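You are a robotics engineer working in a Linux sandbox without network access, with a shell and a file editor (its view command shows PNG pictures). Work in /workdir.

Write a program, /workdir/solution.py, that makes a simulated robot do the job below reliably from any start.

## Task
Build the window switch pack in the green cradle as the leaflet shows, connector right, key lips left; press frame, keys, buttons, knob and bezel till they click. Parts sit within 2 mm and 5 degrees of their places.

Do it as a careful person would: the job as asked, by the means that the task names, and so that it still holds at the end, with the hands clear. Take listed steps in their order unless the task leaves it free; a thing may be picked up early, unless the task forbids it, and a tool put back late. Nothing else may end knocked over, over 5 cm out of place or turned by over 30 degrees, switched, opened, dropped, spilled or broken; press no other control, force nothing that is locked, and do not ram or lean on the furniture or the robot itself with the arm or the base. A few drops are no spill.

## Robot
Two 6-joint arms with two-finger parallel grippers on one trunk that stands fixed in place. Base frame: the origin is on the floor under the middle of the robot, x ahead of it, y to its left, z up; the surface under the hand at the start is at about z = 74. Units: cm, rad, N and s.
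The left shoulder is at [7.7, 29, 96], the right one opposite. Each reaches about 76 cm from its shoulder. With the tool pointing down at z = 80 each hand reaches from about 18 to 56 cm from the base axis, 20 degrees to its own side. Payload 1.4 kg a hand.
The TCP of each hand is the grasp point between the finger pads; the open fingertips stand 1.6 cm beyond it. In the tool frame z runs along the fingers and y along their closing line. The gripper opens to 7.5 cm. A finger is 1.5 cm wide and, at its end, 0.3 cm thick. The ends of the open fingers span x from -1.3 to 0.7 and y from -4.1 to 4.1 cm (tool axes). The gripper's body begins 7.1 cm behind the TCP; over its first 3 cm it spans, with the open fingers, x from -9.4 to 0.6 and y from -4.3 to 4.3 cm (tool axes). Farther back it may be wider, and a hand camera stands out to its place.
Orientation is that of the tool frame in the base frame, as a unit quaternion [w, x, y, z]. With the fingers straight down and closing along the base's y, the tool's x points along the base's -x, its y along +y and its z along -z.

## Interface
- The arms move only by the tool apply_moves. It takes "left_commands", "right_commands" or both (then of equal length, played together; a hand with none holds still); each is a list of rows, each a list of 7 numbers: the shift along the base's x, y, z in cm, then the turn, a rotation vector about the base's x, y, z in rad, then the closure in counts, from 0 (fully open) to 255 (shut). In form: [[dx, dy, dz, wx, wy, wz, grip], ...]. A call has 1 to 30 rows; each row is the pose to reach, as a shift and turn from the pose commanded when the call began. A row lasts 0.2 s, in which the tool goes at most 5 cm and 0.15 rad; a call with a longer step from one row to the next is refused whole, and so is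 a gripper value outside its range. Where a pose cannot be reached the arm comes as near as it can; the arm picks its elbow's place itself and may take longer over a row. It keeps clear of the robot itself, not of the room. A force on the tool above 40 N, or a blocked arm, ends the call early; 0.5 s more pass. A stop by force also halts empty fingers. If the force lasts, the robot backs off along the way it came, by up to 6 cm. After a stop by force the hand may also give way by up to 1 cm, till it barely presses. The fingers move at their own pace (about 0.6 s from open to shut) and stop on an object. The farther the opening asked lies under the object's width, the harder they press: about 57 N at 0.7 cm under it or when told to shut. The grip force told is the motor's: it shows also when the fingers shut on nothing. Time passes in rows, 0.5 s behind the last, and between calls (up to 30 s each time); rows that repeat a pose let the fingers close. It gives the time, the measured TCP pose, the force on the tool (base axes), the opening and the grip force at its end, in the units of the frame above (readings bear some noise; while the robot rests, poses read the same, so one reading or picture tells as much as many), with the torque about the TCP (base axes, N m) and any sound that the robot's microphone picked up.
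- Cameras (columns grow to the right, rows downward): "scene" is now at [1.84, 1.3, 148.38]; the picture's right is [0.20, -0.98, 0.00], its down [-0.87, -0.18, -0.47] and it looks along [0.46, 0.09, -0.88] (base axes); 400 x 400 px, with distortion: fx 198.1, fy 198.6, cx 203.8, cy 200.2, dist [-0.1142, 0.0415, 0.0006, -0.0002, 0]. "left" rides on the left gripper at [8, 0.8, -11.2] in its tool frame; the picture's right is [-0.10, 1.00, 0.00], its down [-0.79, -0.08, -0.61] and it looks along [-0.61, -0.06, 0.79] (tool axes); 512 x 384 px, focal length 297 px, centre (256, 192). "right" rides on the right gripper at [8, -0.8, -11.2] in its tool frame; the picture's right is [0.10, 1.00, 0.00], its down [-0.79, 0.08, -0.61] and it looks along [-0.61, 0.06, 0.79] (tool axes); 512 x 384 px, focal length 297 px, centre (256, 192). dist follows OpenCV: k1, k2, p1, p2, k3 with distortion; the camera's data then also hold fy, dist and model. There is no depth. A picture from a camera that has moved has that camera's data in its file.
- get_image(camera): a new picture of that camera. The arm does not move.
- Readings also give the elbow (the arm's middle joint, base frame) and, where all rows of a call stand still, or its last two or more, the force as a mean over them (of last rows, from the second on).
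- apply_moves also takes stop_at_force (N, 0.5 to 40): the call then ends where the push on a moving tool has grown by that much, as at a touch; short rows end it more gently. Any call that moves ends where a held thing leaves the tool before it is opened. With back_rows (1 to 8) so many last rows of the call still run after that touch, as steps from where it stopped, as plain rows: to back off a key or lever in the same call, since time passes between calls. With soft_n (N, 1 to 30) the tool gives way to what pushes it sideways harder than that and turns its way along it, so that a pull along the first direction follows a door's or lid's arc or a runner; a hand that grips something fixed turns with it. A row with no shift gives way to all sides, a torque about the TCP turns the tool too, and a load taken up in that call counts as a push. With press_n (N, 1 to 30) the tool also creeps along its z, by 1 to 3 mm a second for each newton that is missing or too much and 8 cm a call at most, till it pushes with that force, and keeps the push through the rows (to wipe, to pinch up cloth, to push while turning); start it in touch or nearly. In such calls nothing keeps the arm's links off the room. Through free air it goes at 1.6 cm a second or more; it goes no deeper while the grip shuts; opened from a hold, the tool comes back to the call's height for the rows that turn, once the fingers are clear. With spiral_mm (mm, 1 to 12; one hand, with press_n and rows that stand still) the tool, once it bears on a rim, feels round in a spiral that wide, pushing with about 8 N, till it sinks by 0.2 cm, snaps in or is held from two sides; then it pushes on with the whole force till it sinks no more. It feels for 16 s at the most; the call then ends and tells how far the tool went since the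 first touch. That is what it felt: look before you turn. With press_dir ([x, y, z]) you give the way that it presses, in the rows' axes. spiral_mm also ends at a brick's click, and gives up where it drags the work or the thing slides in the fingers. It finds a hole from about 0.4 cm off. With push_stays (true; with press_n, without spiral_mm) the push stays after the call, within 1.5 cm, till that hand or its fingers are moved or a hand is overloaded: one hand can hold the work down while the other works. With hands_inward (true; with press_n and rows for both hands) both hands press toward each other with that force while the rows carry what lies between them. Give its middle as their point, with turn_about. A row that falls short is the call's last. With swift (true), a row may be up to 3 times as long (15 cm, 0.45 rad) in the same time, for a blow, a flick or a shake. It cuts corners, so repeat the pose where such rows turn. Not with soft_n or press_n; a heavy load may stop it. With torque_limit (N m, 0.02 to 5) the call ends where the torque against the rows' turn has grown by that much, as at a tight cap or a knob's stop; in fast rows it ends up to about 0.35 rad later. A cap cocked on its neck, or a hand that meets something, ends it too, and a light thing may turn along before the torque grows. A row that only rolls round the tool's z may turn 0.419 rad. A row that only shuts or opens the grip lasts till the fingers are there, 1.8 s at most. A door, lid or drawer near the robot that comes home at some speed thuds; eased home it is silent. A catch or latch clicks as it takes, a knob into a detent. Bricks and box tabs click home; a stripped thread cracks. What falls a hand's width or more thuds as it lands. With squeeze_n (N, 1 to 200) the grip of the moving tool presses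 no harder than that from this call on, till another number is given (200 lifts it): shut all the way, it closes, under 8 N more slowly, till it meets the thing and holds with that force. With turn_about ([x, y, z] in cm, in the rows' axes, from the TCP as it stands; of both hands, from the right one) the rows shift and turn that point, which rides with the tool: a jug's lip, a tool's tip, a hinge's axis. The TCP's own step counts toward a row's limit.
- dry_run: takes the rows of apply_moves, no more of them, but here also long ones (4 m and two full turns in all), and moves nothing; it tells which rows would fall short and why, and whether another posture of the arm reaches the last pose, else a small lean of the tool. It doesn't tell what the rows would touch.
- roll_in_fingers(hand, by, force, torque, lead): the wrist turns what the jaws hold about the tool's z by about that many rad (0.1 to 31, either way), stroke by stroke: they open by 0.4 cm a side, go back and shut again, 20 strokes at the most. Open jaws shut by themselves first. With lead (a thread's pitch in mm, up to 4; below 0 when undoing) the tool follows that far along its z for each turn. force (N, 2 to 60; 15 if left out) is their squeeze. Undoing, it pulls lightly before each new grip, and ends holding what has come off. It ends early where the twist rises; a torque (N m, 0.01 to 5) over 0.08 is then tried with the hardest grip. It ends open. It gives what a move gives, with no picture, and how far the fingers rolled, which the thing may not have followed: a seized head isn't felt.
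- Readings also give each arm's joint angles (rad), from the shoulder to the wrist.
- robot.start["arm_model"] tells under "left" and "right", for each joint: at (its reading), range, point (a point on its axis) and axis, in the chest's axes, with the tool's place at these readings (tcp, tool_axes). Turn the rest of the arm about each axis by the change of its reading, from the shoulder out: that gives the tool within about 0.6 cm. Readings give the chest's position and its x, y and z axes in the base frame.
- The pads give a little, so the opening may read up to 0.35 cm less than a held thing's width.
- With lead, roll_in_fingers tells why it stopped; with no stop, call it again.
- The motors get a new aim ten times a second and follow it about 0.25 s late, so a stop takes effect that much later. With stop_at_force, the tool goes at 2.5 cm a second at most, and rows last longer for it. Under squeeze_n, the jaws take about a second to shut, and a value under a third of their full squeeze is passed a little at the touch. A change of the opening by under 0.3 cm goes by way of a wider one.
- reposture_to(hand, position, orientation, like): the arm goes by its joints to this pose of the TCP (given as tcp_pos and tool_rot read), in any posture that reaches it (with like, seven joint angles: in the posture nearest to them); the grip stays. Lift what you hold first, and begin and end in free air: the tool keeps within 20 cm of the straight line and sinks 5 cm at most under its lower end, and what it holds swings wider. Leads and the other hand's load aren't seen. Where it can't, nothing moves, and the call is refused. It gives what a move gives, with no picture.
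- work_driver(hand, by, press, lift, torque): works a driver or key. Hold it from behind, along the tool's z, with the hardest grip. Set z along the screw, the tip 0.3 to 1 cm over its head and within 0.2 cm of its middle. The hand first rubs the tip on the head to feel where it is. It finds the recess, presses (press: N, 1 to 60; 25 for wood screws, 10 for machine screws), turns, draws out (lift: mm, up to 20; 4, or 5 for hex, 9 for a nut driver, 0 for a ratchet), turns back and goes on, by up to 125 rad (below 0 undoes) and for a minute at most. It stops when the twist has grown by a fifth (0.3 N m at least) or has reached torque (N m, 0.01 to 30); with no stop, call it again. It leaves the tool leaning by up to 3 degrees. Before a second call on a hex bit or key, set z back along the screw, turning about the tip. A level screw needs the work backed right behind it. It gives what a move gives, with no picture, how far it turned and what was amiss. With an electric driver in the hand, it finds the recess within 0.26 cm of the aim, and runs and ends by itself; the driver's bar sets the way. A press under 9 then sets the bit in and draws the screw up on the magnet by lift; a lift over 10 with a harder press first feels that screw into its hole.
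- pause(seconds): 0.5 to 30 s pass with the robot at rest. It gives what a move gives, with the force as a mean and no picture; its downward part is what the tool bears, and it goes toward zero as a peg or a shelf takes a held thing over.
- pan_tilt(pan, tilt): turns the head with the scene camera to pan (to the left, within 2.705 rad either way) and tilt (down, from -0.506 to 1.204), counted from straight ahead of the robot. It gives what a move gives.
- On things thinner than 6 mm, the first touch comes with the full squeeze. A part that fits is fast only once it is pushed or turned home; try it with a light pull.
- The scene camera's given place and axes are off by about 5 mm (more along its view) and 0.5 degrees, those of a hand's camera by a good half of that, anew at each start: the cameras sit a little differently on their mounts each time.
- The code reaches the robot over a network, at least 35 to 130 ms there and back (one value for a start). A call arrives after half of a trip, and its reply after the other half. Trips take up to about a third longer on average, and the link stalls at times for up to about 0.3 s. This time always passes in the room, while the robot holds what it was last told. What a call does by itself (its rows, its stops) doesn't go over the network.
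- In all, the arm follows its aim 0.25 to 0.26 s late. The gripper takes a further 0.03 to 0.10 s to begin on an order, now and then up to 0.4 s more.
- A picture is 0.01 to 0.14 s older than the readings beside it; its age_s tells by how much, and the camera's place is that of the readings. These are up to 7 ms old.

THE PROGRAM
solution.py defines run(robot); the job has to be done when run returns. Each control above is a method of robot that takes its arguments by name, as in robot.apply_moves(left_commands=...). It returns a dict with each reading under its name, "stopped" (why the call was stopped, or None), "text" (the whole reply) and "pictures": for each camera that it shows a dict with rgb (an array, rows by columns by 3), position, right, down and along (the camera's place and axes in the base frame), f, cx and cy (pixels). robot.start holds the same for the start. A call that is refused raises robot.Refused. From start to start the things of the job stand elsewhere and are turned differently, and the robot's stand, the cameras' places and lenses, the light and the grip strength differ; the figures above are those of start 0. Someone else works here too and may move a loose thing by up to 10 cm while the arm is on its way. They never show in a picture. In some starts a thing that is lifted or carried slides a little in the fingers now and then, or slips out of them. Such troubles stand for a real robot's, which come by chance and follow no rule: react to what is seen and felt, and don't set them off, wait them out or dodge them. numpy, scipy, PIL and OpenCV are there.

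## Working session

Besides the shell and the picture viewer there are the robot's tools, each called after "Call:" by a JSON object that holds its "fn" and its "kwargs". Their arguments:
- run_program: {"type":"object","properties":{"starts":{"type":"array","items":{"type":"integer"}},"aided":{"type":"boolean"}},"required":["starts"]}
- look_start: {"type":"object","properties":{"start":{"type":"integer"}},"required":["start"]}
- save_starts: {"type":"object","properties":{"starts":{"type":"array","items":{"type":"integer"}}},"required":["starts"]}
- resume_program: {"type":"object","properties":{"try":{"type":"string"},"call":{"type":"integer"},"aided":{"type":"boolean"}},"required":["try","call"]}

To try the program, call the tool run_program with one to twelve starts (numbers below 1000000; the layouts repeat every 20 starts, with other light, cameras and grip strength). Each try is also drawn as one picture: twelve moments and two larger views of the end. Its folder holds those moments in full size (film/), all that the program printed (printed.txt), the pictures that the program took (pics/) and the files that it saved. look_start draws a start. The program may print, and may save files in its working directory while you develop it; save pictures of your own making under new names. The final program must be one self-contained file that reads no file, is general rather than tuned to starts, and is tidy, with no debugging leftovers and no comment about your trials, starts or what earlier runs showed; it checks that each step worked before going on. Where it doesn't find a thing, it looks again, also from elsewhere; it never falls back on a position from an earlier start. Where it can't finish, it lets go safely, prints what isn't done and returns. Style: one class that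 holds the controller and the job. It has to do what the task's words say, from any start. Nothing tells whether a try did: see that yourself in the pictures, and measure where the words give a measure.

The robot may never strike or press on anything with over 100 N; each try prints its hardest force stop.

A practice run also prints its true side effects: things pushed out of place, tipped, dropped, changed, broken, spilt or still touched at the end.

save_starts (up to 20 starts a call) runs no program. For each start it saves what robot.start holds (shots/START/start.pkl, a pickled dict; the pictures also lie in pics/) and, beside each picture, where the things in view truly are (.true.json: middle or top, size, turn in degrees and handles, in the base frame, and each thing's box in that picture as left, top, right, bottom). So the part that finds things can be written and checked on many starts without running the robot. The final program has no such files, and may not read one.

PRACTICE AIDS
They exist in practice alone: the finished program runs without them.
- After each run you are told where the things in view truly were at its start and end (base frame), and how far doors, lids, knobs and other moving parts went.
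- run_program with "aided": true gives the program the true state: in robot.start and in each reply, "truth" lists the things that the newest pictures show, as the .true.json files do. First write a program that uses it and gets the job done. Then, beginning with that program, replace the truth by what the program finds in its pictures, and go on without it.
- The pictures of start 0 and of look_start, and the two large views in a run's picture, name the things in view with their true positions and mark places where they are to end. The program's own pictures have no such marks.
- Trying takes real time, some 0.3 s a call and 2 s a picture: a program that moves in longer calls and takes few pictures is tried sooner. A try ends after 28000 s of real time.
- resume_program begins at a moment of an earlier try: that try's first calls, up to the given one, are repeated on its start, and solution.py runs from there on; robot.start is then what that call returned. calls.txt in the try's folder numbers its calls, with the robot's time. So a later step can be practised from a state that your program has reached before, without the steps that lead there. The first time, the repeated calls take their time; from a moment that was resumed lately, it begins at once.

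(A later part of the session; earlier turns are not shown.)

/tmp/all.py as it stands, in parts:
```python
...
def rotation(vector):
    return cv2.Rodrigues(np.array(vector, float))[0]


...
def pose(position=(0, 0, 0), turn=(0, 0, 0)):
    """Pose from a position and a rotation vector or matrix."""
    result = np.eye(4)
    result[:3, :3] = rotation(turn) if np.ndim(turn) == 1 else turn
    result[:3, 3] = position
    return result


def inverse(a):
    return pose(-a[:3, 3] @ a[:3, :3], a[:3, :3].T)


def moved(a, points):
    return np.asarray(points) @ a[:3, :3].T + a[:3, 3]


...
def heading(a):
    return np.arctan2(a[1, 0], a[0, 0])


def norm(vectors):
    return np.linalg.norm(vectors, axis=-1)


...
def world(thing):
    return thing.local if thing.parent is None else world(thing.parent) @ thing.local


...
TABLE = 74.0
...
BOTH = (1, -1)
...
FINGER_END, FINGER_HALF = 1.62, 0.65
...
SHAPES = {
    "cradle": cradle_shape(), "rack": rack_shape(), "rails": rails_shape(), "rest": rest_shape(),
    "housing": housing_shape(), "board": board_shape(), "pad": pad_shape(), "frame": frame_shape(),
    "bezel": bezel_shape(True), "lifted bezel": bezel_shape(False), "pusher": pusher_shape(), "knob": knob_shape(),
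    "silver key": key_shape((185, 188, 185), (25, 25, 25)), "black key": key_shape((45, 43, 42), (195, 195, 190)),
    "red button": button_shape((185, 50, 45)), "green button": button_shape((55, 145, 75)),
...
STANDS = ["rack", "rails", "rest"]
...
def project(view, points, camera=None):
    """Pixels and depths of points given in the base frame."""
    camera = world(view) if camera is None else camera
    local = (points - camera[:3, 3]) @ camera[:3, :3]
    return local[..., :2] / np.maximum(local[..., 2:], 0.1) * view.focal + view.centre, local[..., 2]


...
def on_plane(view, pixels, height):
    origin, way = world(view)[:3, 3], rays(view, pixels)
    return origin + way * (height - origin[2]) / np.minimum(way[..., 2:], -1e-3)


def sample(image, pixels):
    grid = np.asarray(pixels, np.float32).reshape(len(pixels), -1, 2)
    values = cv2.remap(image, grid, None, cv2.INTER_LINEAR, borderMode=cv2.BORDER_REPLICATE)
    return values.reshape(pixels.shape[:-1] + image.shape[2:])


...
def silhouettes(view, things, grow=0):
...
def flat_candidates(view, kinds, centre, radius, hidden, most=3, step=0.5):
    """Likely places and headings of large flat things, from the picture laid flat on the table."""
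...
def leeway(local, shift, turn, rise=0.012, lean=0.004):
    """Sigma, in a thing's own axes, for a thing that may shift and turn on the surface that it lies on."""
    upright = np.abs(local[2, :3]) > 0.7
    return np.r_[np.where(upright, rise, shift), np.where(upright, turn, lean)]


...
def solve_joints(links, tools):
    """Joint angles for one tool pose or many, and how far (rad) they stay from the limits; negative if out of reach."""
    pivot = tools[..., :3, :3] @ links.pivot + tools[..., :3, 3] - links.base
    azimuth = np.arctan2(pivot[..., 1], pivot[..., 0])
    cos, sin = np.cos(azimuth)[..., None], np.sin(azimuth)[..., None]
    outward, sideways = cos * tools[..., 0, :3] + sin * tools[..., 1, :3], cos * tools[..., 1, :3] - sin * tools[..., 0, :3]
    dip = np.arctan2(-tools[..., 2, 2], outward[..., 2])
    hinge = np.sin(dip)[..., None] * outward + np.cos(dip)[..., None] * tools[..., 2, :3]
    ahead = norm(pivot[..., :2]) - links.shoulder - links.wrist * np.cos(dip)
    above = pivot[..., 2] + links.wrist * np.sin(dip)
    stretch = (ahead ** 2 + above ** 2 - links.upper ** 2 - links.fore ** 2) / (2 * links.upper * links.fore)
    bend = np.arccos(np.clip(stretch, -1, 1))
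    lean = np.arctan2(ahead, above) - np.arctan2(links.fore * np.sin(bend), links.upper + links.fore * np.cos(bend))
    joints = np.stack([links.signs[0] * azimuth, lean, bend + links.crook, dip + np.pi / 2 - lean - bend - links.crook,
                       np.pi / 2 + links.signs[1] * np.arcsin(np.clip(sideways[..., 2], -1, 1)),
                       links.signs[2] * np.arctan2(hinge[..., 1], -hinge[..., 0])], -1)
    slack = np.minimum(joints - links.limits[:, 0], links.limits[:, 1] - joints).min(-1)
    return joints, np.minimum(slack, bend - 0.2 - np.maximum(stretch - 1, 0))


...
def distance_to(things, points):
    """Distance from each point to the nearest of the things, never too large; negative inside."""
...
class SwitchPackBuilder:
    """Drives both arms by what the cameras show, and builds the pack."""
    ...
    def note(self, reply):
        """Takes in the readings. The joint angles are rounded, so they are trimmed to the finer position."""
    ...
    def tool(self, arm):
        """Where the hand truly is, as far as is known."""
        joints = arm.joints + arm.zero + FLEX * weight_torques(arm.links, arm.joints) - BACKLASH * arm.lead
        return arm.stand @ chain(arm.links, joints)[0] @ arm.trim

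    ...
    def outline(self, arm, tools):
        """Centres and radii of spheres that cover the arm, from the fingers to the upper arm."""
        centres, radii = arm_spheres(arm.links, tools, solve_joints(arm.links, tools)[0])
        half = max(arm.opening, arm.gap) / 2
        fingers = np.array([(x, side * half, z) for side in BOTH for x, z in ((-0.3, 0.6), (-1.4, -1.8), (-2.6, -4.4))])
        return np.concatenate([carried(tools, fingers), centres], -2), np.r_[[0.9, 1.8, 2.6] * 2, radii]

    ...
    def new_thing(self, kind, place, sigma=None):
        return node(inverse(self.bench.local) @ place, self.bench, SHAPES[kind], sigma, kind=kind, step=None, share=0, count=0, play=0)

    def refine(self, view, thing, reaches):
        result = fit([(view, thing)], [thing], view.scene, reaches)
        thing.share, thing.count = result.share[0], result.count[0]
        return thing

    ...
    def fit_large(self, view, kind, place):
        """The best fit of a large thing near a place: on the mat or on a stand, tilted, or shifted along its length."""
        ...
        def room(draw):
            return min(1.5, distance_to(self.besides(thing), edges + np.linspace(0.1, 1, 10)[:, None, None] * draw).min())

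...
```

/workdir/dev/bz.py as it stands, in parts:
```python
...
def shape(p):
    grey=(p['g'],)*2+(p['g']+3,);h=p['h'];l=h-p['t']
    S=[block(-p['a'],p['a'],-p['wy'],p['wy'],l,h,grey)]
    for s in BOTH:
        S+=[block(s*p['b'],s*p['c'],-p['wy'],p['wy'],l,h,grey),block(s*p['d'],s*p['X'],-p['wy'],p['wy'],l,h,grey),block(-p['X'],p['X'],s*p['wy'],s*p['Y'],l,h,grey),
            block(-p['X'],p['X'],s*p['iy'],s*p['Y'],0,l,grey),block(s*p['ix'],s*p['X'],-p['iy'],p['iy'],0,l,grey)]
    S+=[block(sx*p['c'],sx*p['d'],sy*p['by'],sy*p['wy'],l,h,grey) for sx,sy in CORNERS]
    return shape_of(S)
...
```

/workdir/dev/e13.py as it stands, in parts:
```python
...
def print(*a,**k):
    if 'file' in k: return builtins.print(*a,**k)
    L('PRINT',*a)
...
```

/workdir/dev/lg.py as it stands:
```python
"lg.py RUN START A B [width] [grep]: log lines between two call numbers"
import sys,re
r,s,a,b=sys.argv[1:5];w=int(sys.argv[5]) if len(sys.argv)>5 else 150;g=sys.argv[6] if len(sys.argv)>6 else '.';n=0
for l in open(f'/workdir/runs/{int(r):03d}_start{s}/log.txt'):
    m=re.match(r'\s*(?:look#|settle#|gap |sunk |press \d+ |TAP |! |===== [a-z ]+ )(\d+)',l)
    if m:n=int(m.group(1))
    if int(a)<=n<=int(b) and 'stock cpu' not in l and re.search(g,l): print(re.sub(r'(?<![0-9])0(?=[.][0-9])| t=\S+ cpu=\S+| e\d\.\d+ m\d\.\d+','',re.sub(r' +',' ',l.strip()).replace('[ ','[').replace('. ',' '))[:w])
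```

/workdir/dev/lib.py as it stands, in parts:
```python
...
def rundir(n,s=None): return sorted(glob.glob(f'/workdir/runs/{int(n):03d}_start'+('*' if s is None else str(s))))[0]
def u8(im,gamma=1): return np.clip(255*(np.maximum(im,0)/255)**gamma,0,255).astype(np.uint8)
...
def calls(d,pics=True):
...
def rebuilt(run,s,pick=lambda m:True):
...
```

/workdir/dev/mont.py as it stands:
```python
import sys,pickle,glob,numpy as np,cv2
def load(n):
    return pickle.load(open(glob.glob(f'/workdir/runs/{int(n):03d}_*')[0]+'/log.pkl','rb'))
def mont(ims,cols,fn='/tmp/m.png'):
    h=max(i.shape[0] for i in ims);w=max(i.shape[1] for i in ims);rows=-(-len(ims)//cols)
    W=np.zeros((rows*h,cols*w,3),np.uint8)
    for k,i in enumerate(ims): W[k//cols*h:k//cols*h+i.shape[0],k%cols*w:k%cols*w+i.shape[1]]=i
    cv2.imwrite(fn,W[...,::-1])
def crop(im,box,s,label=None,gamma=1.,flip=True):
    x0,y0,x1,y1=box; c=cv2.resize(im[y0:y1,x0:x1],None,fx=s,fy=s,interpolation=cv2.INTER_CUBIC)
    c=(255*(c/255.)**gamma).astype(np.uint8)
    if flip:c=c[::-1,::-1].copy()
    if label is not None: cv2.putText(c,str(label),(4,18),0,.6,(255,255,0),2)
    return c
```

View /tmp/m.png

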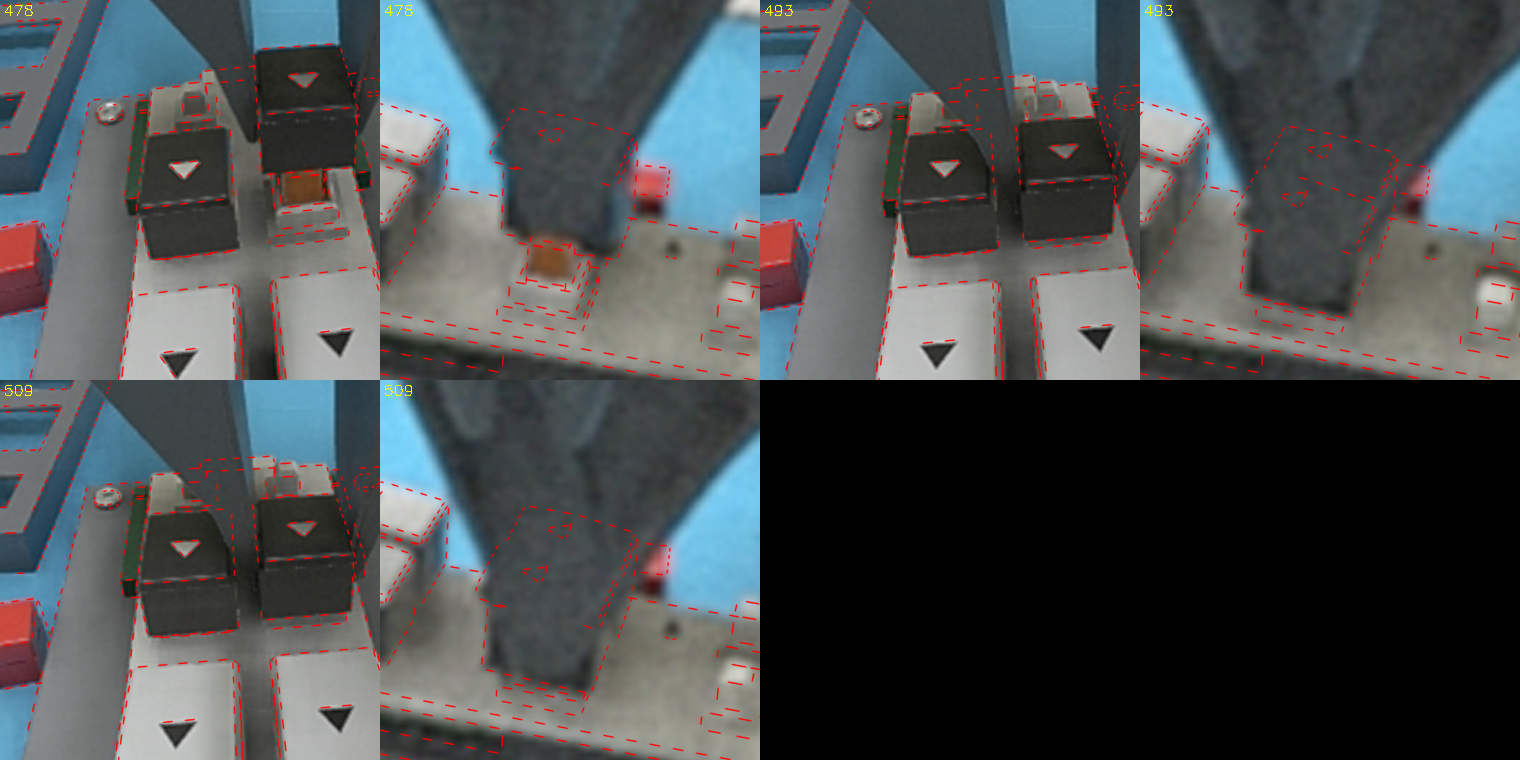

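```bash
cd /workdir/dev && cat > t.py <<'E'
from lib import *
C=[c for c in calls(rundir(23,3),False) if c[0]!='mark']
for c in C[1:]:
    if 438<=c[2]['n']<=446 and 'left_tcp_pos' in c[2]: print(c[2]['n'],c[0],c[2]['left_tcp_pos'],c[2]['left_ft_force'],c[2]['left_torque'])
for b,m,V in rebuilt(23,3,lambda m:m['n'] in(847,853,859)):
    a=b.arms[0];T=b.tool(a);cs,r=b.outline(a,T)
    print(m['n'],T[:3,3],a.joints,[((distance_to([x],cs)-r).min().round(1),(distance_to([x],cs)-r).argmin()) for x in b.room],world(b.room[1])[:3,3],np.degrees(heading(world(b.room[1]))))
    print([x for x in V[0].truth if x['name']=='leaflet'])
print(cs[14:20])
E
python3 t.py; ls ../runs/023_start3/film; S=512 python3 show.py 23 3 847:x+ 853:x+
```

```text
439 apply_moves [26.24, 29.73, 100.97] [0.7, -0.9, -1.7] [-0.04, -0.04, -0.03]
440 apply_moves [26.24, 29.69, 100.98] [0.9, -0.1, 0.4] [-0.02, -0.01, -0.04]
441 pause [26.26, 29.69, 100.97] [0.1, 0.5, -0.5] [0.03, -0.02, 0.03]
443 reposture_to [26.26, 29.68, 100.97] [0.0, 0.1, -0.2] [0.03, 0.0, -0.02]
444 apply_moves [26.26, 29.68, 100.97] [0.2, -0.1, 0.6] [0.0, 0.01, -0.03]
446 apply_moves [26.26, 29.69, 100.97] [0.3, -0.3, -0.8] [0.01, 0.02, 0.0]
847 [49.6  19.53 85.37] [ 0.31  0.52  1.71  0.49  1.64 -0.3 ] [(np.float64(5.7), np.int64(20)), (np.float64(13.5), np.int64(0)), (np.float64(37.2), np.int64(6)), (np.float64(37.2), np.int64(7))] [62.63 25.29 74.  ] -41.49147098355173
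[{'name': 'leaflet', 'centre': [73.6, 10.6, 89.8], 'size': [42.0, 19.3, 26.5], 'yaw': -16.0, 'tilt': 22, 'foot_top_z': [73.9, 105.7]}]
853 [50.49 23.67 77.69] [ 0.12  0.68  1.79  0.26  1.49 -0.09] [(np.float64(5.7), np.int64(20)), (np.float64(6.4), np.int64(0)), (np.float64(39.9), np.int64(6)), (np.float64(30.9), np.int64(7))] [62.64 25.28 74.  ] -41.49564801359771
[{'name': 'leaflet', 'centre': [75.5, 16.1, 87.3], 'size': [42.0, 19.3, 26.5], 'yaw': -16.0, 'tilt': 0, 'foot_top_z': [74.0, 100.5]}]
859 [51.03 23.63 78.58] [ 0.1   0.67  1.77  0.3   1.36 -0.36] [(np.float64(5.7), np.int64(20)), (np.float64(6.4), np.int64(0)), (np.float64(40.2), np.int64(6)), (np.float64(31.1), np.int64(7))] [62.63 25.28 74.  ] -41.49114301229392
[{'name': 'leaflet', 'centre': [75.7, 16.3, 87.3], 'size': [42.0, 19.3, 26.5], 'yaw': -17.0, 'tilt': 0, 'foot_top_z': [74.0, 100.5]}]
[[ 24.31  27.96 116.67]
 [ 28.4   27.51 113.76]
 [ 32.5   27.05 110.85]
 [ 36.6   26.6  107.94]
 [ 40.69  26.14 105.03]
 [ 44.79  25.69 102.12]]
00_0s.png
01_63s.png
02_103s.png
03_162s.png
04_244s.png
05_384s.png
06_539s.png
07_742s.png
08_888s.png
09_1052s.png
10_1234s.png
11_1473s.png
```

View /tmp/m.png

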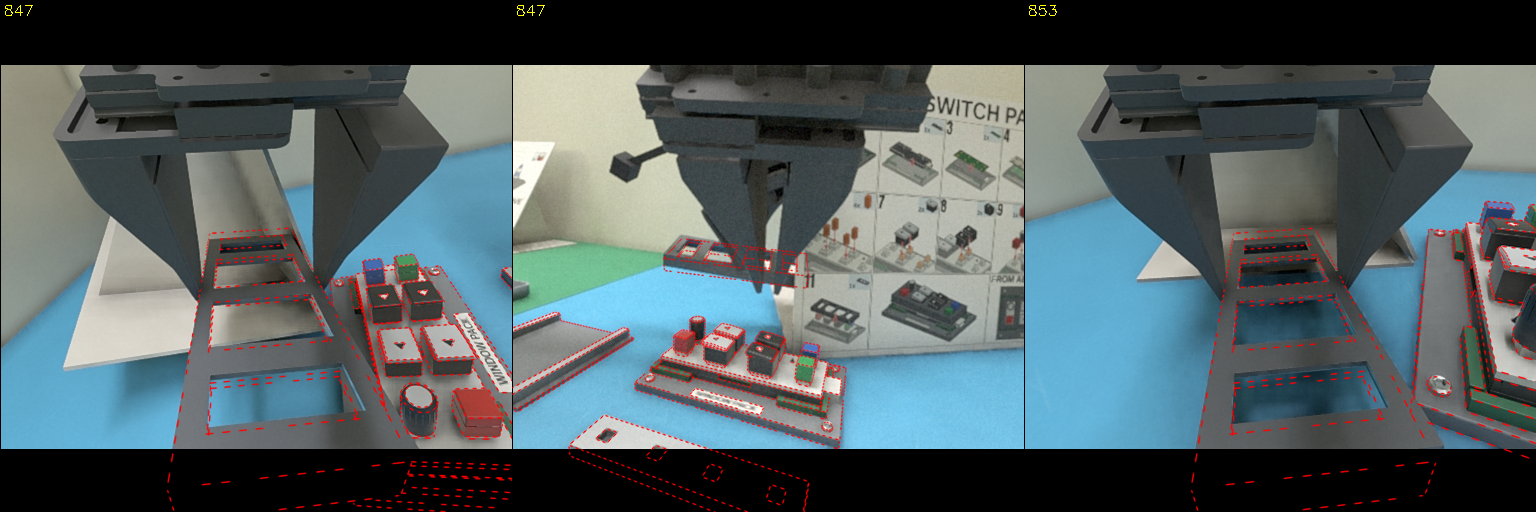

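```bash
cd /workdir/dev && cat > t.py <<'E'
from lib import *
C={c[2]['n']:c for c in calls(rundir(23,3),False)[1:] if c[0]!='mark'}
for n in range(815,848):
    t=[x for x in C[n][2].get('truth') or [] if x['name']=='leaflet']
    if t and C[n][0]=='get_image': print(n,t[0]['centre'],t[0]['yaw'],t[0]['tilt'])
for b,m,V in rebuilt(23,3,lambda m:m['n'] in(842,)):
    a=b.arms[0]
    for n in (825,832,844):
        b.note(C[n-1][2] if C[n-1][0]!='get_image' else C[n-2][2]);T=b.tool(a);print(n,C[n][0])
        for r in C[n][1]['left_commands'][::2]:
            P=pose(T[:3,3]+r[:3],rotation(r[3:6])@T[:3,:3]);cs,rr=b.outline(a,P);d=distance_to(b.room[1:2],cs)-rr
            print(moved(inverse(b.bench.local),P[:3,3]).round(),d.min().round(1),d.argmin(),end='; ')
        print()
    print(b.room[1].local[:3,3],b.mat)
E
python3 t.py;  S=512 python3 show.py 23 3 826:x 833:x 842:x
```

```text
817 [67.0, 31.0, 87.3] -42.0 0
823 [67.0, 31.0, 87.3] -42.0 0
826 [67.1, 31.2, 87.3] -42.0 0
831 [67.1, 31.2, 87.3] -42.0 0
833 [67.1, 31.2, 87.3] -42.0 0
842 [67.2, 31.2, 87.3] -42.0 0
846 [73.6, 10.6, 89.8] -16.0 22
847 [73.6, 10.6, 89.8] -16.0 22
825 apply_moves
[10.  8.  5.] 12.3 0; [10.  8.  9.] 14.1 0; [10.  8. 10.] 14.9 0; [ 5. 10. 10.] 13.0 0; [-1. 11. 11.] 11.2 0; [-7. 13. 10.] 8.3 7; [-12.  15.  10.] 5.8 7; [-18.  17.   9.] 4.2 7; [-24.  19.   9.] 3.6 0; [-26.  20.   7.] 4.9 0; [-26.  20.   5.] 4.7 0; [-26.  20.   2.] 4.5 3; [-26.  20.   1.] 4.5 3; [-26.  20.   1.] 4.5 3; 
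832 apply_moves
[-25.  21.   6.] 4.0 0; [-25.  21.   9.] 4.2 0; [-25.  21.  10.] 4.3 0; [-25.  20.  10.] 4.3 7; [-25.  19.  10.] 3.9 7; [-25.  18.   9.] 3.9 7; [-24.  18.   8.] 4.2 6; [-25.  17.   9.] 4.7 6; [-24.  16.   9.] 4.7 6; [-24.  16.   9.] 5.1 6; [-24.  16.   7.] 4.0 6; [-24.  16.   4.] 2.7 6; [-24.  16.   2.] 2.1 6; [-24.  16.   2.] 2.1 6; 
844 apply_moves
[-24.  17.   5.] 2.0 3; [-24.  17.   9.] 4.0 3; [-24.  17.  11.] 4.9 3; [-22.  14.  10.] 7.5 3; [-18.  13.  11.] 8.7 0; [-15.  11.  10.] 9.9 0; [-12.   8.  10.] 11.6 0; [-9.  6. 10.] 13.6 0; [-6.  4. 10.] 15.6 0; [-3.  1.  9.] 17.8 0; [-1. -1.  9.] 19.5 0; [-1. -1.  8.] 19.3 0; [-1. -1.  6.] 18.7 0; [-1. -1.  6.] 18.6 1; 
[ 1.5  20.59  0.  ] [[-33.  -26. ]
 [ 40.5  43.5]]
```

View /tmp/m.png

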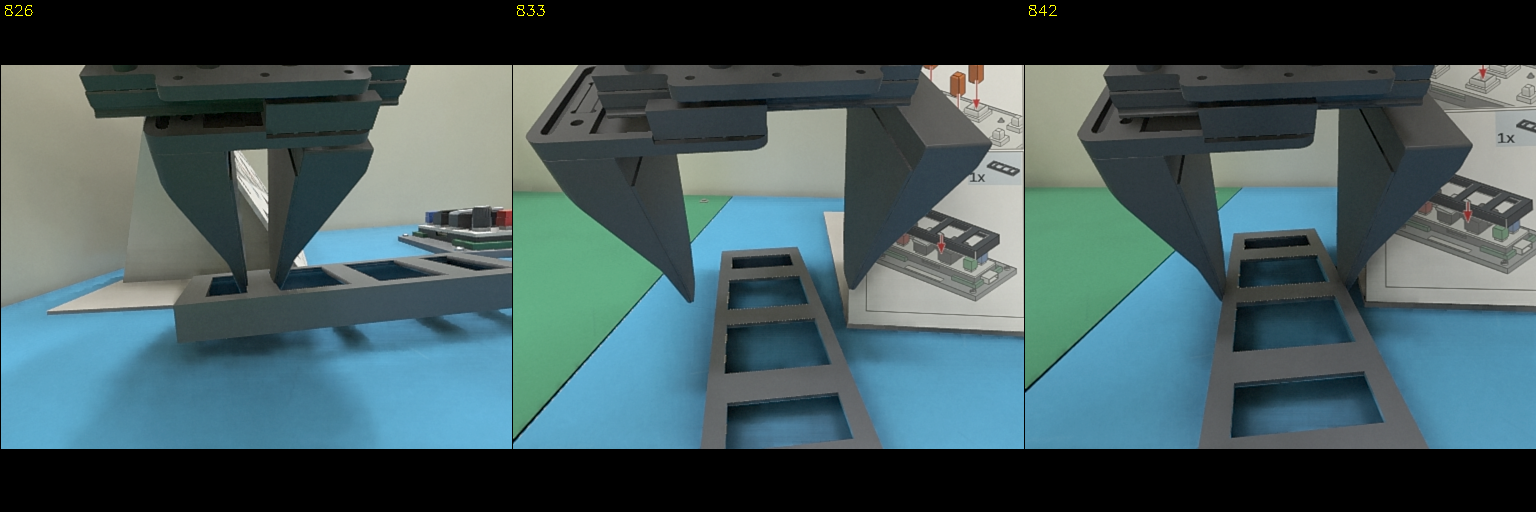

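```bash
cd /workdir/dev && cat > t.py <<'E'
from lib import *
for d in sorted(glob.glob('../runs/023_*')+glob.glob('../runs/017_*')+glob.glob('../runs/022_*')):
    C=calls(d,False);t=[x for c in C[1:] if c[0]!='mark' for x in c[2].get('truth') or [] if x['name']=='leaflet']
    m=[c[1] for c in C if c[0]=='mark' and 'leaflet' in c[1]][:9][-1]
    if not t: continue
    t=t[0];F=pose((*t['centre'][:2],74),(0,0,np.radians(t['yaw'])))@pose((0,-9.65,0));M=m['bench']@m['leaflet']
    print(d[-11:],'true',(inverse(m['bench'])@F)[:2,3].round(1),round(np.degrees(heading(inverse(m['bench'])@F))),'corners err',(moved(inverse(F)@M,[(-21,0,0),(21,0,0)])[:,:2]-[(-21,0),(21,0)]).round(1).ravel(),m['mat'].ravel())
E
python3 t.py
```

```text
/017_start0 true [ 1.7 20.1] -6 corners err [1.7 1.4 1.7 1.6] [-32.5 -26.   41.   39.5]
/017_start1 true [-4.2 17.5] 3 corners err [0.3 1.1 0.3 1.9] [-32.5 -26.   40.   44. ]
017_start11 true [-0.6 15.5] 0 corners err [0.1 2.  0.1 2.4] [-33.  -26.5  41.5  43.5]
017_start13 true [ 0.2 17. ] -1 corners err [3.3 2.  3.3 1.4] [-32.  -25.   39.5  38.5]
/017_start4 true [ 2.4 19.8] 2 corners err [0.7 2.2 0.7 2.3] [-32.5 -26.   40.5  42.5]
/017_start8 true [ 7.7 20.7] 5 corners err [0.9 0.9 0.9 1. ] [-32.5 -25.5  40.   43.5]
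022_start14 true [-4.4 18.8] 10 corners err [0.2 1.6 0.2 1.6] [-32.5 -26.   40.5  43.5]
023_start10 true [10.  17.2] -4 corners err [1.  1.6 0.9 0.4] [-32.5 -26.   39.5  44. ]
023_start12 true [-4.6 17.2] 3 corners err [0.6 1.7 0.6 1.1] [-33.  -26.   40.5  43.5]
023_start15 true [ 7.1 17.7] -1 corners err [0.4 0.8 0.4 1.7] [-32.  -25.   39.5  42.5]
023_start16 true [-6.3 18.8] -6 corners err [0.7 0.7 0.7 1.2] [-32.5 -26.   40.5  44. ]
023_start17 true [-5.3 18. ] -3 corners err [1.2 1.1 1.2 0.6] [-32.  -26.   39.5  43. ]
023_start18 true [-1.  20.7] -1 corners err [1.5 0.9 1.5 1.7] [-32.5 -26.   40.   43. ]
023_start19 true [ 0.1 19.1] -4 corners err [0.8 1.4 0.8 1.5] [-33. -26.  40.  43.]
/023_start2 true [ 1.7 17.1] -2 corners err [-0.2  0.8 -0.2  0.4] [-32.5  -25.5   39.    41.43]
/023_start3 true [ 1.1 18. ] 3 corners err [0.6 2.3 0.6 2.9] [-33.  -26.   40.5  43.5]
/023_start5 true [-4.2 18. ] 2 corners err [0.2 1.5 0.2 1.3] [-33.  -26.5  40.   44. ]
/023_start6 true [ 8.2 19.5] -2 corners err [0.8 1.8 0.8 2.1] [-32.5 -26.   40.   31.5]
/023_start7 true [-5.3 18.6] 8 corners err [0.4 1.6 0.4 0.9] [-32.5 -25.5  39.5  43.5]
```

```bash
cd /workdir/dev && cat > t.py <<'E'
from lib import *
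for s,side in((19,0),(7,1)):
  C={c[2]['n']:c for c in calls(rundir(23,s),False)[1:] if c[0]!='mark'}
  for b,m,V in rebuilt(23,s,lambda m:58<m['n']<135 and len(m['cams'])==1):
    a=b.arms[V[0].name=='right'];n=m['n']+1;out=[]
    while n in C and C[n][0]!='get_image':
        b.note(C[n][2]);a.lead[1]=1;T=b.tool(a)
        z=[(moved(T,[(x,y*a.gap/2,FINGER_END) for x in(.65,-.65)])[:,2].min()-74)*10 for y in BOTH]
        if z[0]<4 or 'rails' and 0: out.append(f"{n}:{z[0]:.1f},{z[1]:.1f} g{a.gap} F{C[n][2][a.name+'_ft_force'][2]}")
        n+=1
    print(s,m['n'],round(-np.degrees(np.arcsin(T[2,0]))),*out[-4:],sep=' | ')
E
python3 t.py; python3 show.py 23 7 135:boa:4 135:boa:4+ 73:boa+
```

```text
19 | 60 | 0 | 65:2.0,1.8 g6.17 F3.3 | 66:1.9,1.7 g6.17 F4.2 | 67:1.8,1.8 g0.0 F0.3 | 68:3.9,2.0 g6.2 F0.2
19 | 72 | -15 | 79:2.1,2.2 g6.2 F4.2 | 80:2.0,2.1 g6.2 F3.8 | 81:1.7,1.7 g0.0 F0.7 | 82:3.6,1.8 g6.2 F0.9
19 | 87 | -5
19 | 89 | 25
19 | 92 | 0 | 100:1.6,1.7 g6.2 F7.8 | 101:1.6,1.7 g6.2 F8.7 | 102:1.4,1.4 g0.0 F1.4 | 103:2.3,2.2 g6.17 F0.9
19 | 107 | -10 | 114:1.4,1.8 g6.17 F4.5 | 115:1.4,1.8 g6.17 F5.1 | 116:1.5,1.5 g0.0 F0.8 | 117:3.6,1.8 g6.14 F1.5
19 | 122 | -5 | 124:3.2,3.1 g6.17 F1.8 | 125:1.5,0.9 g6.17 F1.7 | 126:3.0,3.0 g0.0 F0.9 | 127:2.9,3.2 g6.24 F0.1
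19 | 131 | 0 | 137:2.8,2.5 g6.24 F2.6 | 138:2.7,2.7 g0.0 F0.8 | 139:3.1,3.3 g6.17 F0.3
7 | 73 | 45
7 | 82 | 46
7 | 89 | 45
7 | 93 | 46 | 94:-0.4,-1.2 g4.28 F4.6 | 95:-0.9,-1.4 g4.28 F7.4 | 96:1.3,-0.7 g6.15 F3.5
7 | 98 | -5
7 | 101 | 0 | 103:1.8,2.0 g6.15 F1.0 | 104:-0.1,-0.4 g6.15 F1.5 | 105:0.7,0.7 g0.0 F1.8 | 106:1.0,0.6 g6.22 F0.6
7 | 110 | 25 | 112:2.0,2.0 g6.22 F1.6 | 113:0.5,0.3 g6.22 F1.6 | 114:0.3,0.3 g0.0 F0.0 | 115:0.5,0.2 g6.26 F1.0
7 | 120 | -15 | 122:2.1,1.6 g6.26 F2.3 | 123:0.0,-0.1 g6.26 F2.3 | 124:0.2,0.2 g0.0 F1.4 | 125:0.1,0.1 g6.22 F0.6
7 | 130 | -15 | 132:2.5,2.5 g6.22 F1.8 | 133:-0.4,-0.9 g6.22 F0.6 | 134:-0.2,-0.6 g4.25 F1.4
```

View /tmp/m.png

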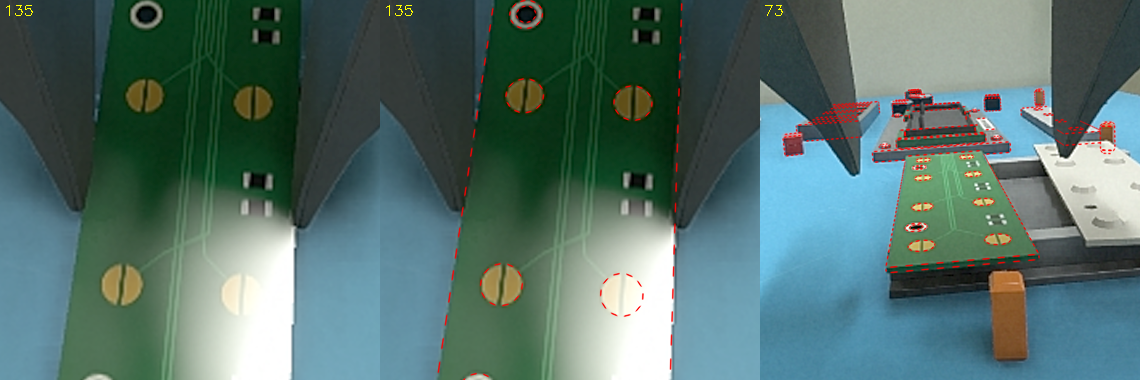

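```bash
cd /workdir/dev && python3 lg.py 23 2 55 125 110 'view|board|boa|PRINT' | tr '\n' ';'; echo; echo; python3 lg.py 23 15 22 150 110 'view|board|boa|PRINT|hou' | tr '\n' ';'; echo; echo;  python3 lg.py 23 16 398 425 150 'held|gap|PRINT'
```

```text
===== board 55 143.4;view [-18 -5.] left;view [9 10.] left;view [-18 -16.] right;view [-26 -0.] left;view [-14 2.] left;view [-1 4.] right;view [1 16.] left;view [-10 -9.] left;view [21 16.] left;view [-9 16.] left;view [-22 24.] left;view [-22 6.] left;view [27 22.] left;view [35 6.] right;view [9 18.] left;view [-26 -7.] left;PRINT Trying again: no board is to be seen.;view [-25 33.] left;view [17 12.] left;view [17 6.] right;view [9 -2.] left;view [-21 17.] left;view [1 16.] left;view [-14 1.] left;view [2 -18.] right;view [-31 1.] left;view [-10 -15.] left;

+ new housing@[-25.6 11.9 -0 ]163/0 s.97x60;===== housing 22 73.4;plan housing@[-25.6 11.9 -0 ]163/0 s.97x60 ('left', 15, 1.2, False);look#24 l[0 -.2 -0 -0 0 0 ] *hou.95;look#29 l[-0 -0 0 0 -0 -0.] *hou.88 held[.8 -.1 .6 -.1 0 -.1];look#36 l[.1 -.3 -.4 -0 .1 0 ] r[-0 -.6 -.2 -0 -0 -.1] *cra.88 *hou.68 held[.5 -0 -1.8 -.1 2.5 0 ];PRINT Trying again: the housing has slid in the fingers.;look#40 l[.2 -.9 .1 .1 .2 -.1] *hou.84 held[.3 -0 -1.6 -.1 2.6 0 ];look#45 l[.3 -.4 .5 .1 .1 -0 ] *hou.93;plan housing@[-16.7 11.3 0 ]120/0 s.93x246 ('left', 20, .8, False);look#47 l[-.1 -.5 .2 .1 .1 -.1] *hou.93;look#52 l[-.5 -1.6 .6 0 .2 -.1] *hou.89 held[.7 .2 .3 -.2 0 .4];look#57 l[-0 -.1 -.1 0 .1 0 ] r[-.3 -0 -.1 0 -0 -.1] *cra.89 *hou.64 held[.8 .1 .1 -.2 -.1 .4];look#61 l[.5 -.6 .4 0 .2 -0 ] r[-.5 -.1 -.1 -.1 .1 -.1] *cra.86 *hou.68 held[-0 -0 0 -0 -0 0.];look#66 l[.3 -.4 .5 -0 .1 .1] r[-.5 -.2 -.1 -.1 .1 -.1] *cra.86 *hou.68 held[-0 -0 0 -0 0 0.];look#71 l[-0 -.3 .2 0 .2 .1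] r[-.6 -.1 -.1 -.1 .1 -.1] *cra.86 *hou.68 held[-.1 -0 0 -0 0 0 ];look#78 l[.3 -.8 .3 .1 .2 -0 ] r[-.8 -.4 .3 -.1 .1 -0 ] *cra.94 *hou.81;===== board 78 179.5;view [-17 -4.] left;look#81 l[-.6 .1 0 .1 -.1 .1] hou.55;view [-3 6.] left;view [-17 -16.] right;view [21 -6.] right;view [-25 -6.] left;view [-13 2.] left;view [1 -14.] right;view [-25 2.] left;view [-11 -8.] left;view [13 6.] right;view [5 -2.] left;view [-3 -2.] left;view [-17 24.] left;view [25 16.] left;view [21 4.] right;view [-9 14.] left;PRINT Trying again: no board is to be seen.;view [-21 12.] left;view [35 -6.] right;view [29 20.] left;view [29 22.] left;view [29 22.] right;view [37 6.] right;view [9 10.] left;view [17 16.] right;view [-15 30.] left;view [-25 2.] left;+ new board@[-20 -.8 1.4]3/1 s.86x242;plan board@[-20 -.8 1.4]3/1 s.86x242 ('left', 25, .8, False);look#150 l[-.1 -.1 -.4 -0 .1 -0 ] res.05 *boa.98;

gap 405 1.74 1.88 [-1.3 0 -.4 0 .5 0 ]
look#406 l[-.2 .1 .4 -0 .1 0 ] *sil.48 held[1.8 .1 1.5 -.5 .9 -.1]
look#412 l[-.3 .1 0 -0 -0 -0 ] r[-0 .5 .1 0 -0 -0 ] *cra.94 *sil.36 *fra.83 held[16.9 -.2 1 -0 2.9 -0 ]
PRINT Trying again: the silver key has slid in the fingers.
look#416 l[.1 .3 -.3 .1 -.1 -.1] hou.00 held[16.9 -.2 1 -0 2.9 -0 ]
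```

```bash
cd /workdir/dev && cat > t.py <<'E'
from lib import *
ALL=pickle.load(open('truths.pkl','rb'));ims=[]
for s,lo,hi in((2,56,120),(15,79,145)):
  t=[x for x in ALL[s] if x['kind']=='board'][0]
  for b,m,V in rebuilt(23,s,lambda m:lo<m['n']<hi):
    v=V[0];P=pose(np.array(t['centre'])-(0,0,.12),(0,0,np.radians(t['yaw'])));px=project(v,moved(P,SHAPES['board'].mids))[0];iv=sample(v.usable,px).mean()
    if iv<.6: continue
    b.things=[x for x in b.things if x.kind!='board']
    hidden=silhouettes(v,[x for x in b.things if x.kind not in STANDS+['cradle']])
    c=flat_candidates(v,['board'],on_plane(v,np.array([256.,130]),TABLE),30,hidden)
    th=b.refine(v,b.new_thing('board',P,leeway(P,1,.1,.15,.004)),(12,5,4,3,1.5))
    print(s,m['n'],'inview %.2f'%iv,'direct %.2f x%d'%(th.share,th.count),[(norm(p[:2,3]-P[:2,3]).round(1).item(),round(float(b.fit_large(v,k,p).share),2)) for k,p in c])
    cx,cy=px.mean(0);ims.append(cv2.resize(cv2.getRectSubPix(u8(v.image),(190,190),(cx,cy)),(300,300),interpolation=cv2.INTER_CUBIC)[::-1,::-1,::-1])
ims+=[0*ims[0]]*(-len(ims)%5);cv2.imwrite('/tmp/m.png',np.vstack([np.hstack(ims[i:i+5]) for i in range(0,len(ims),5)]))
E
python3 t.py
```

```text
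2 58 inview 0.92 direct 0.58 x200 [(1.1, 0.19), (16.5, 0.77), (8.3, 0.17)]
2 64 inview 0.90 direct 0.56 x176 [(19.7, 0.36), (1.0, 0.56), (28.8, 0.22)]
2 66 inview 1.00 direct 0.51 x200 [(14.8, 0.38), (21.9, 0.2), (30.0, 0.05)]
2 73 inview 0.94 direct 0.58 x203 [(20.6, 0.05), (25.3, 0.03), (31.9, 0.1)]
2 75 inview 0.85 direct 0.56 x181 [(1.4, 0.22), (6.3, 0.14), (5.4, 0.15)]
2 78 inview 0.71 direct 0.54 x187 [(14.3, 0.33), (1.4, 0.54), (9.2, 0.18)]
2 88 inview 0.77 direct 0.55 x194 [(14.4, 0.37), (14.3, 0.39), (21.0, 0.21)]
2 98 inview 0.70 direct 0.60 x185 [(25.1, 0.17), (20.3, 0.17), (14.7, 0.23)]
2 119 inview 1.00 direct 0.62 x207 [(1.2, 0.62), (3.7, 0.18)]
15 81 inview 0.89 direct 0.64 x204 [(0.1, 0.24), (7.9, 0.14)]
15 86 inview 0.84 direct 0.59 x188 [(18.8, 0.35), (0.6, 0.58), (28.0, 0.23)]
15 92 inview 0.77 direct 0.58 x182 [(0.5, 0.24), (16.4, 0.38), (28.0, 0.64)]
15 96 inview 1.00 direct 0.59 x200 [(0.5, 0.59), (13.5, 0.41), (15.1, 0.09)]
15 98 inview 0.78 direct 0.45 x175 [(0.5, 0.22)]
15 120 inview 1.00 direct 0.55 x242 [(0.5, 0.23)]
15 124 inview 0.61 direct 0.87 x146 [(14.8, 0.24), (0.6, 1.0), (21.8, 0.19)]
```

View /tmp/m.png

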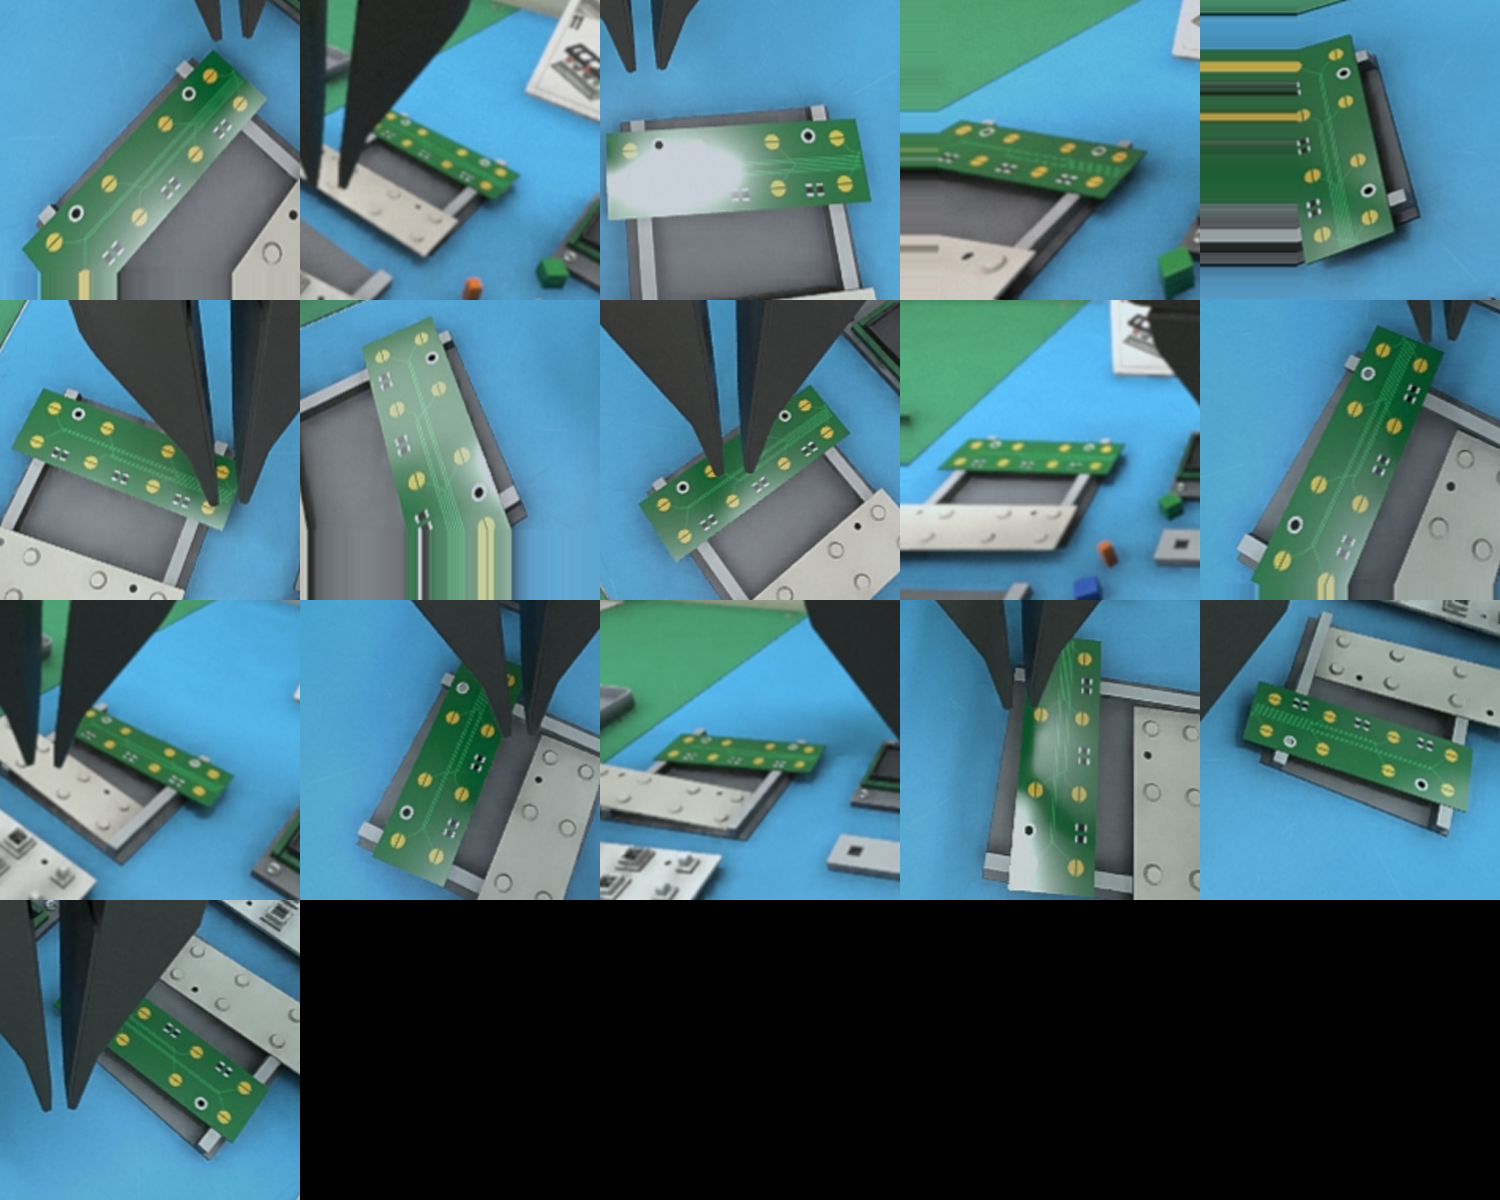

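```bash
cd /workdir/dev && python3 show.py 23 16 406:sil:3.5+ 412:sil:3.5+ 416:sil:3.5+ && cp /tmp/m.png /tmp/a.png && python3 show.py 23 15 29:hou+ 36:hou+ 40:hou+ && python3 -c "
import cv2,numpy as np
a,b=cv2.imread('/tmp/a.png'),cv2.imread('/tmp/m.png');w=max(a.shape[1],b.shape[1])
cv2.imwrite('/tmp/m.png',np.vstack([np.pad(x,((0,0),(0,w-x.shape[1]),(0,0))) for x in(a,b)]))"
```

```text
(no output)
```

View /tmp/m.png

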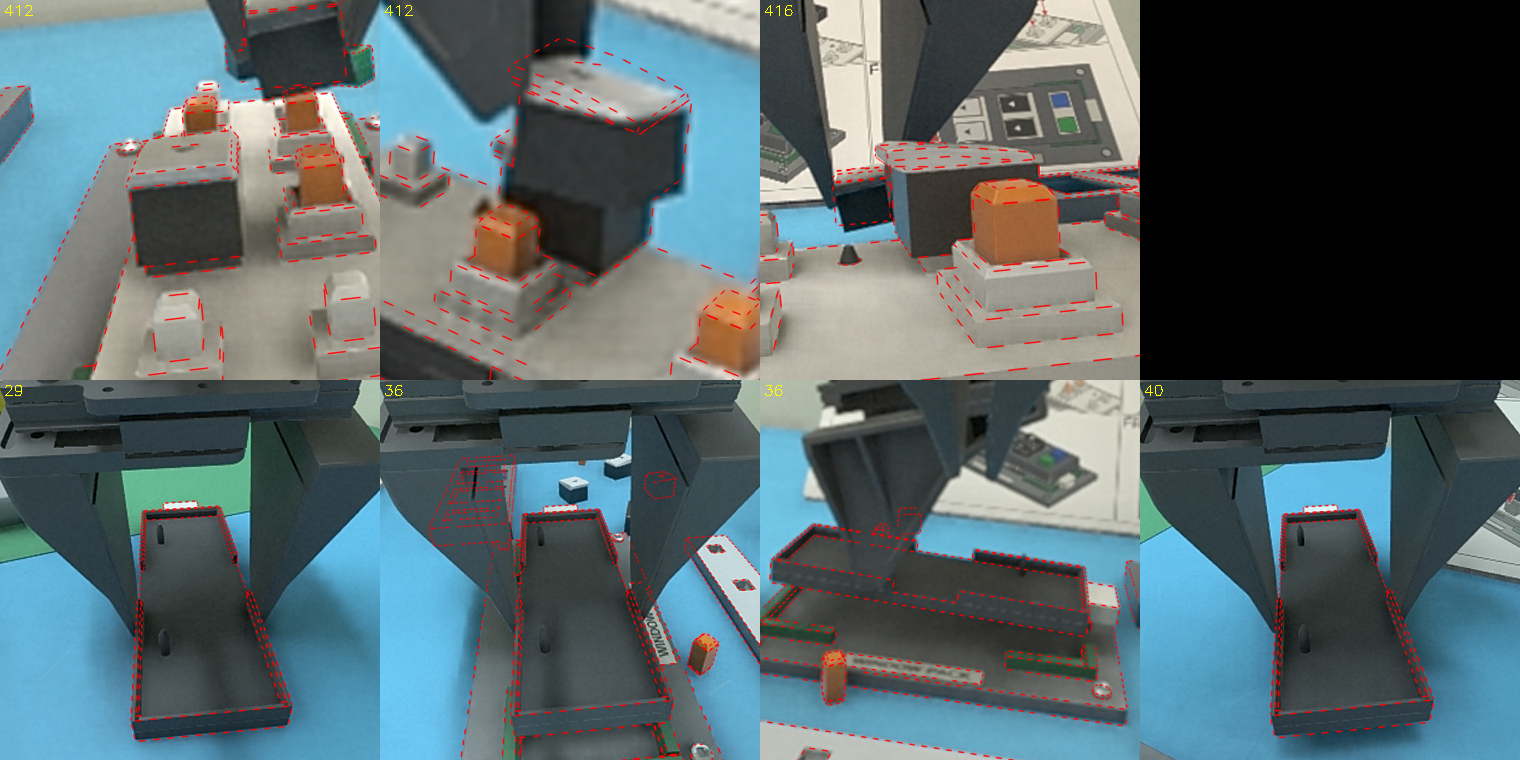

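```bash
cd /workdir/dev && cat > t.py <<'E'
from lib import *
cl=np.array(list('fffFffHHhhwWcC'.replace('F','f'))+list('eaaaaA')+list('uuuu'));best={}
for d in sorted(glob.glob('../runs/023_*')):
    C=[c for c in calls(d,False) if c[0]!='mark']
    class R: start=C[0][2]
    b=SwitchPackBuilder(R);k0=0
    for c in C[1:]:
        if c[0]=='get_image': continue
        b.note(c[2]);a,o=b.arms;a.opening=a.gap;o.opening=o.gap
        A,ra=b.outline(a,b.tool(a));B,rb=b.outline(o,b.tool(o));D=cdist(A,B)-1.25*(ra[:,None]+rb)-2;i,j=np.unravel_index(D.argmin(),D.shape)
        if any('out of reach' in k for k in c[2]): print(d[-7:],c[2]['n'],i,j,D.min().round(1),b.tool(o)[:3,3].round(),o.gap)
        elif 'start10' not in d: best.setdefault(''.join(sorted(cl[i]+cl[j])),[]).append(round(float(D.min()),1))
print({k:sorted(set(v))[:3] for k,v in best.items() if min(v)<3.5})
E
python3 t.py
```

```text
start10 21 11 0 2.5 [ 27. -29. 101.] 4.0
start10 23 11 0 2.5 [ 27. -29. 101.] 4.0
start10 25 19 9 2.5 [ 27. -29. 101.] 4.0
start10 27 19 9 2.3 [ 27. -29. 101.] 4.0
start10 30 19 9 2.0 [ 27. -29. 101.] 4.0
start10 32 19 9 1.7 [ 27. -29. 101.] 4.0
start10 34 19 9 1.7 [ 27. -29. 101.] 4.0
{'HH': [1.0, 1.2, 1.5], 'Hh': [1.0, 1.8, 2.0], 'CH': [1.9, 2.0, 2.1], 'Cf': [2.5, 3.8, 3.9], 'Ha': [0.0, 0.1, 0.4], 'AH': [0.8, 0.9, 1.0], 'HW': [0.7, 1.6, 1.7], 'Hf': [0.4, 0.5, 0.6], 'Ah': [3.3, 3.4, 3.7], 'fh': [0.7, 0.8, 0.9], 'Hu': [2.2, 5.7, 6.8], 'Aa': [2.5, 16.2]}
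```

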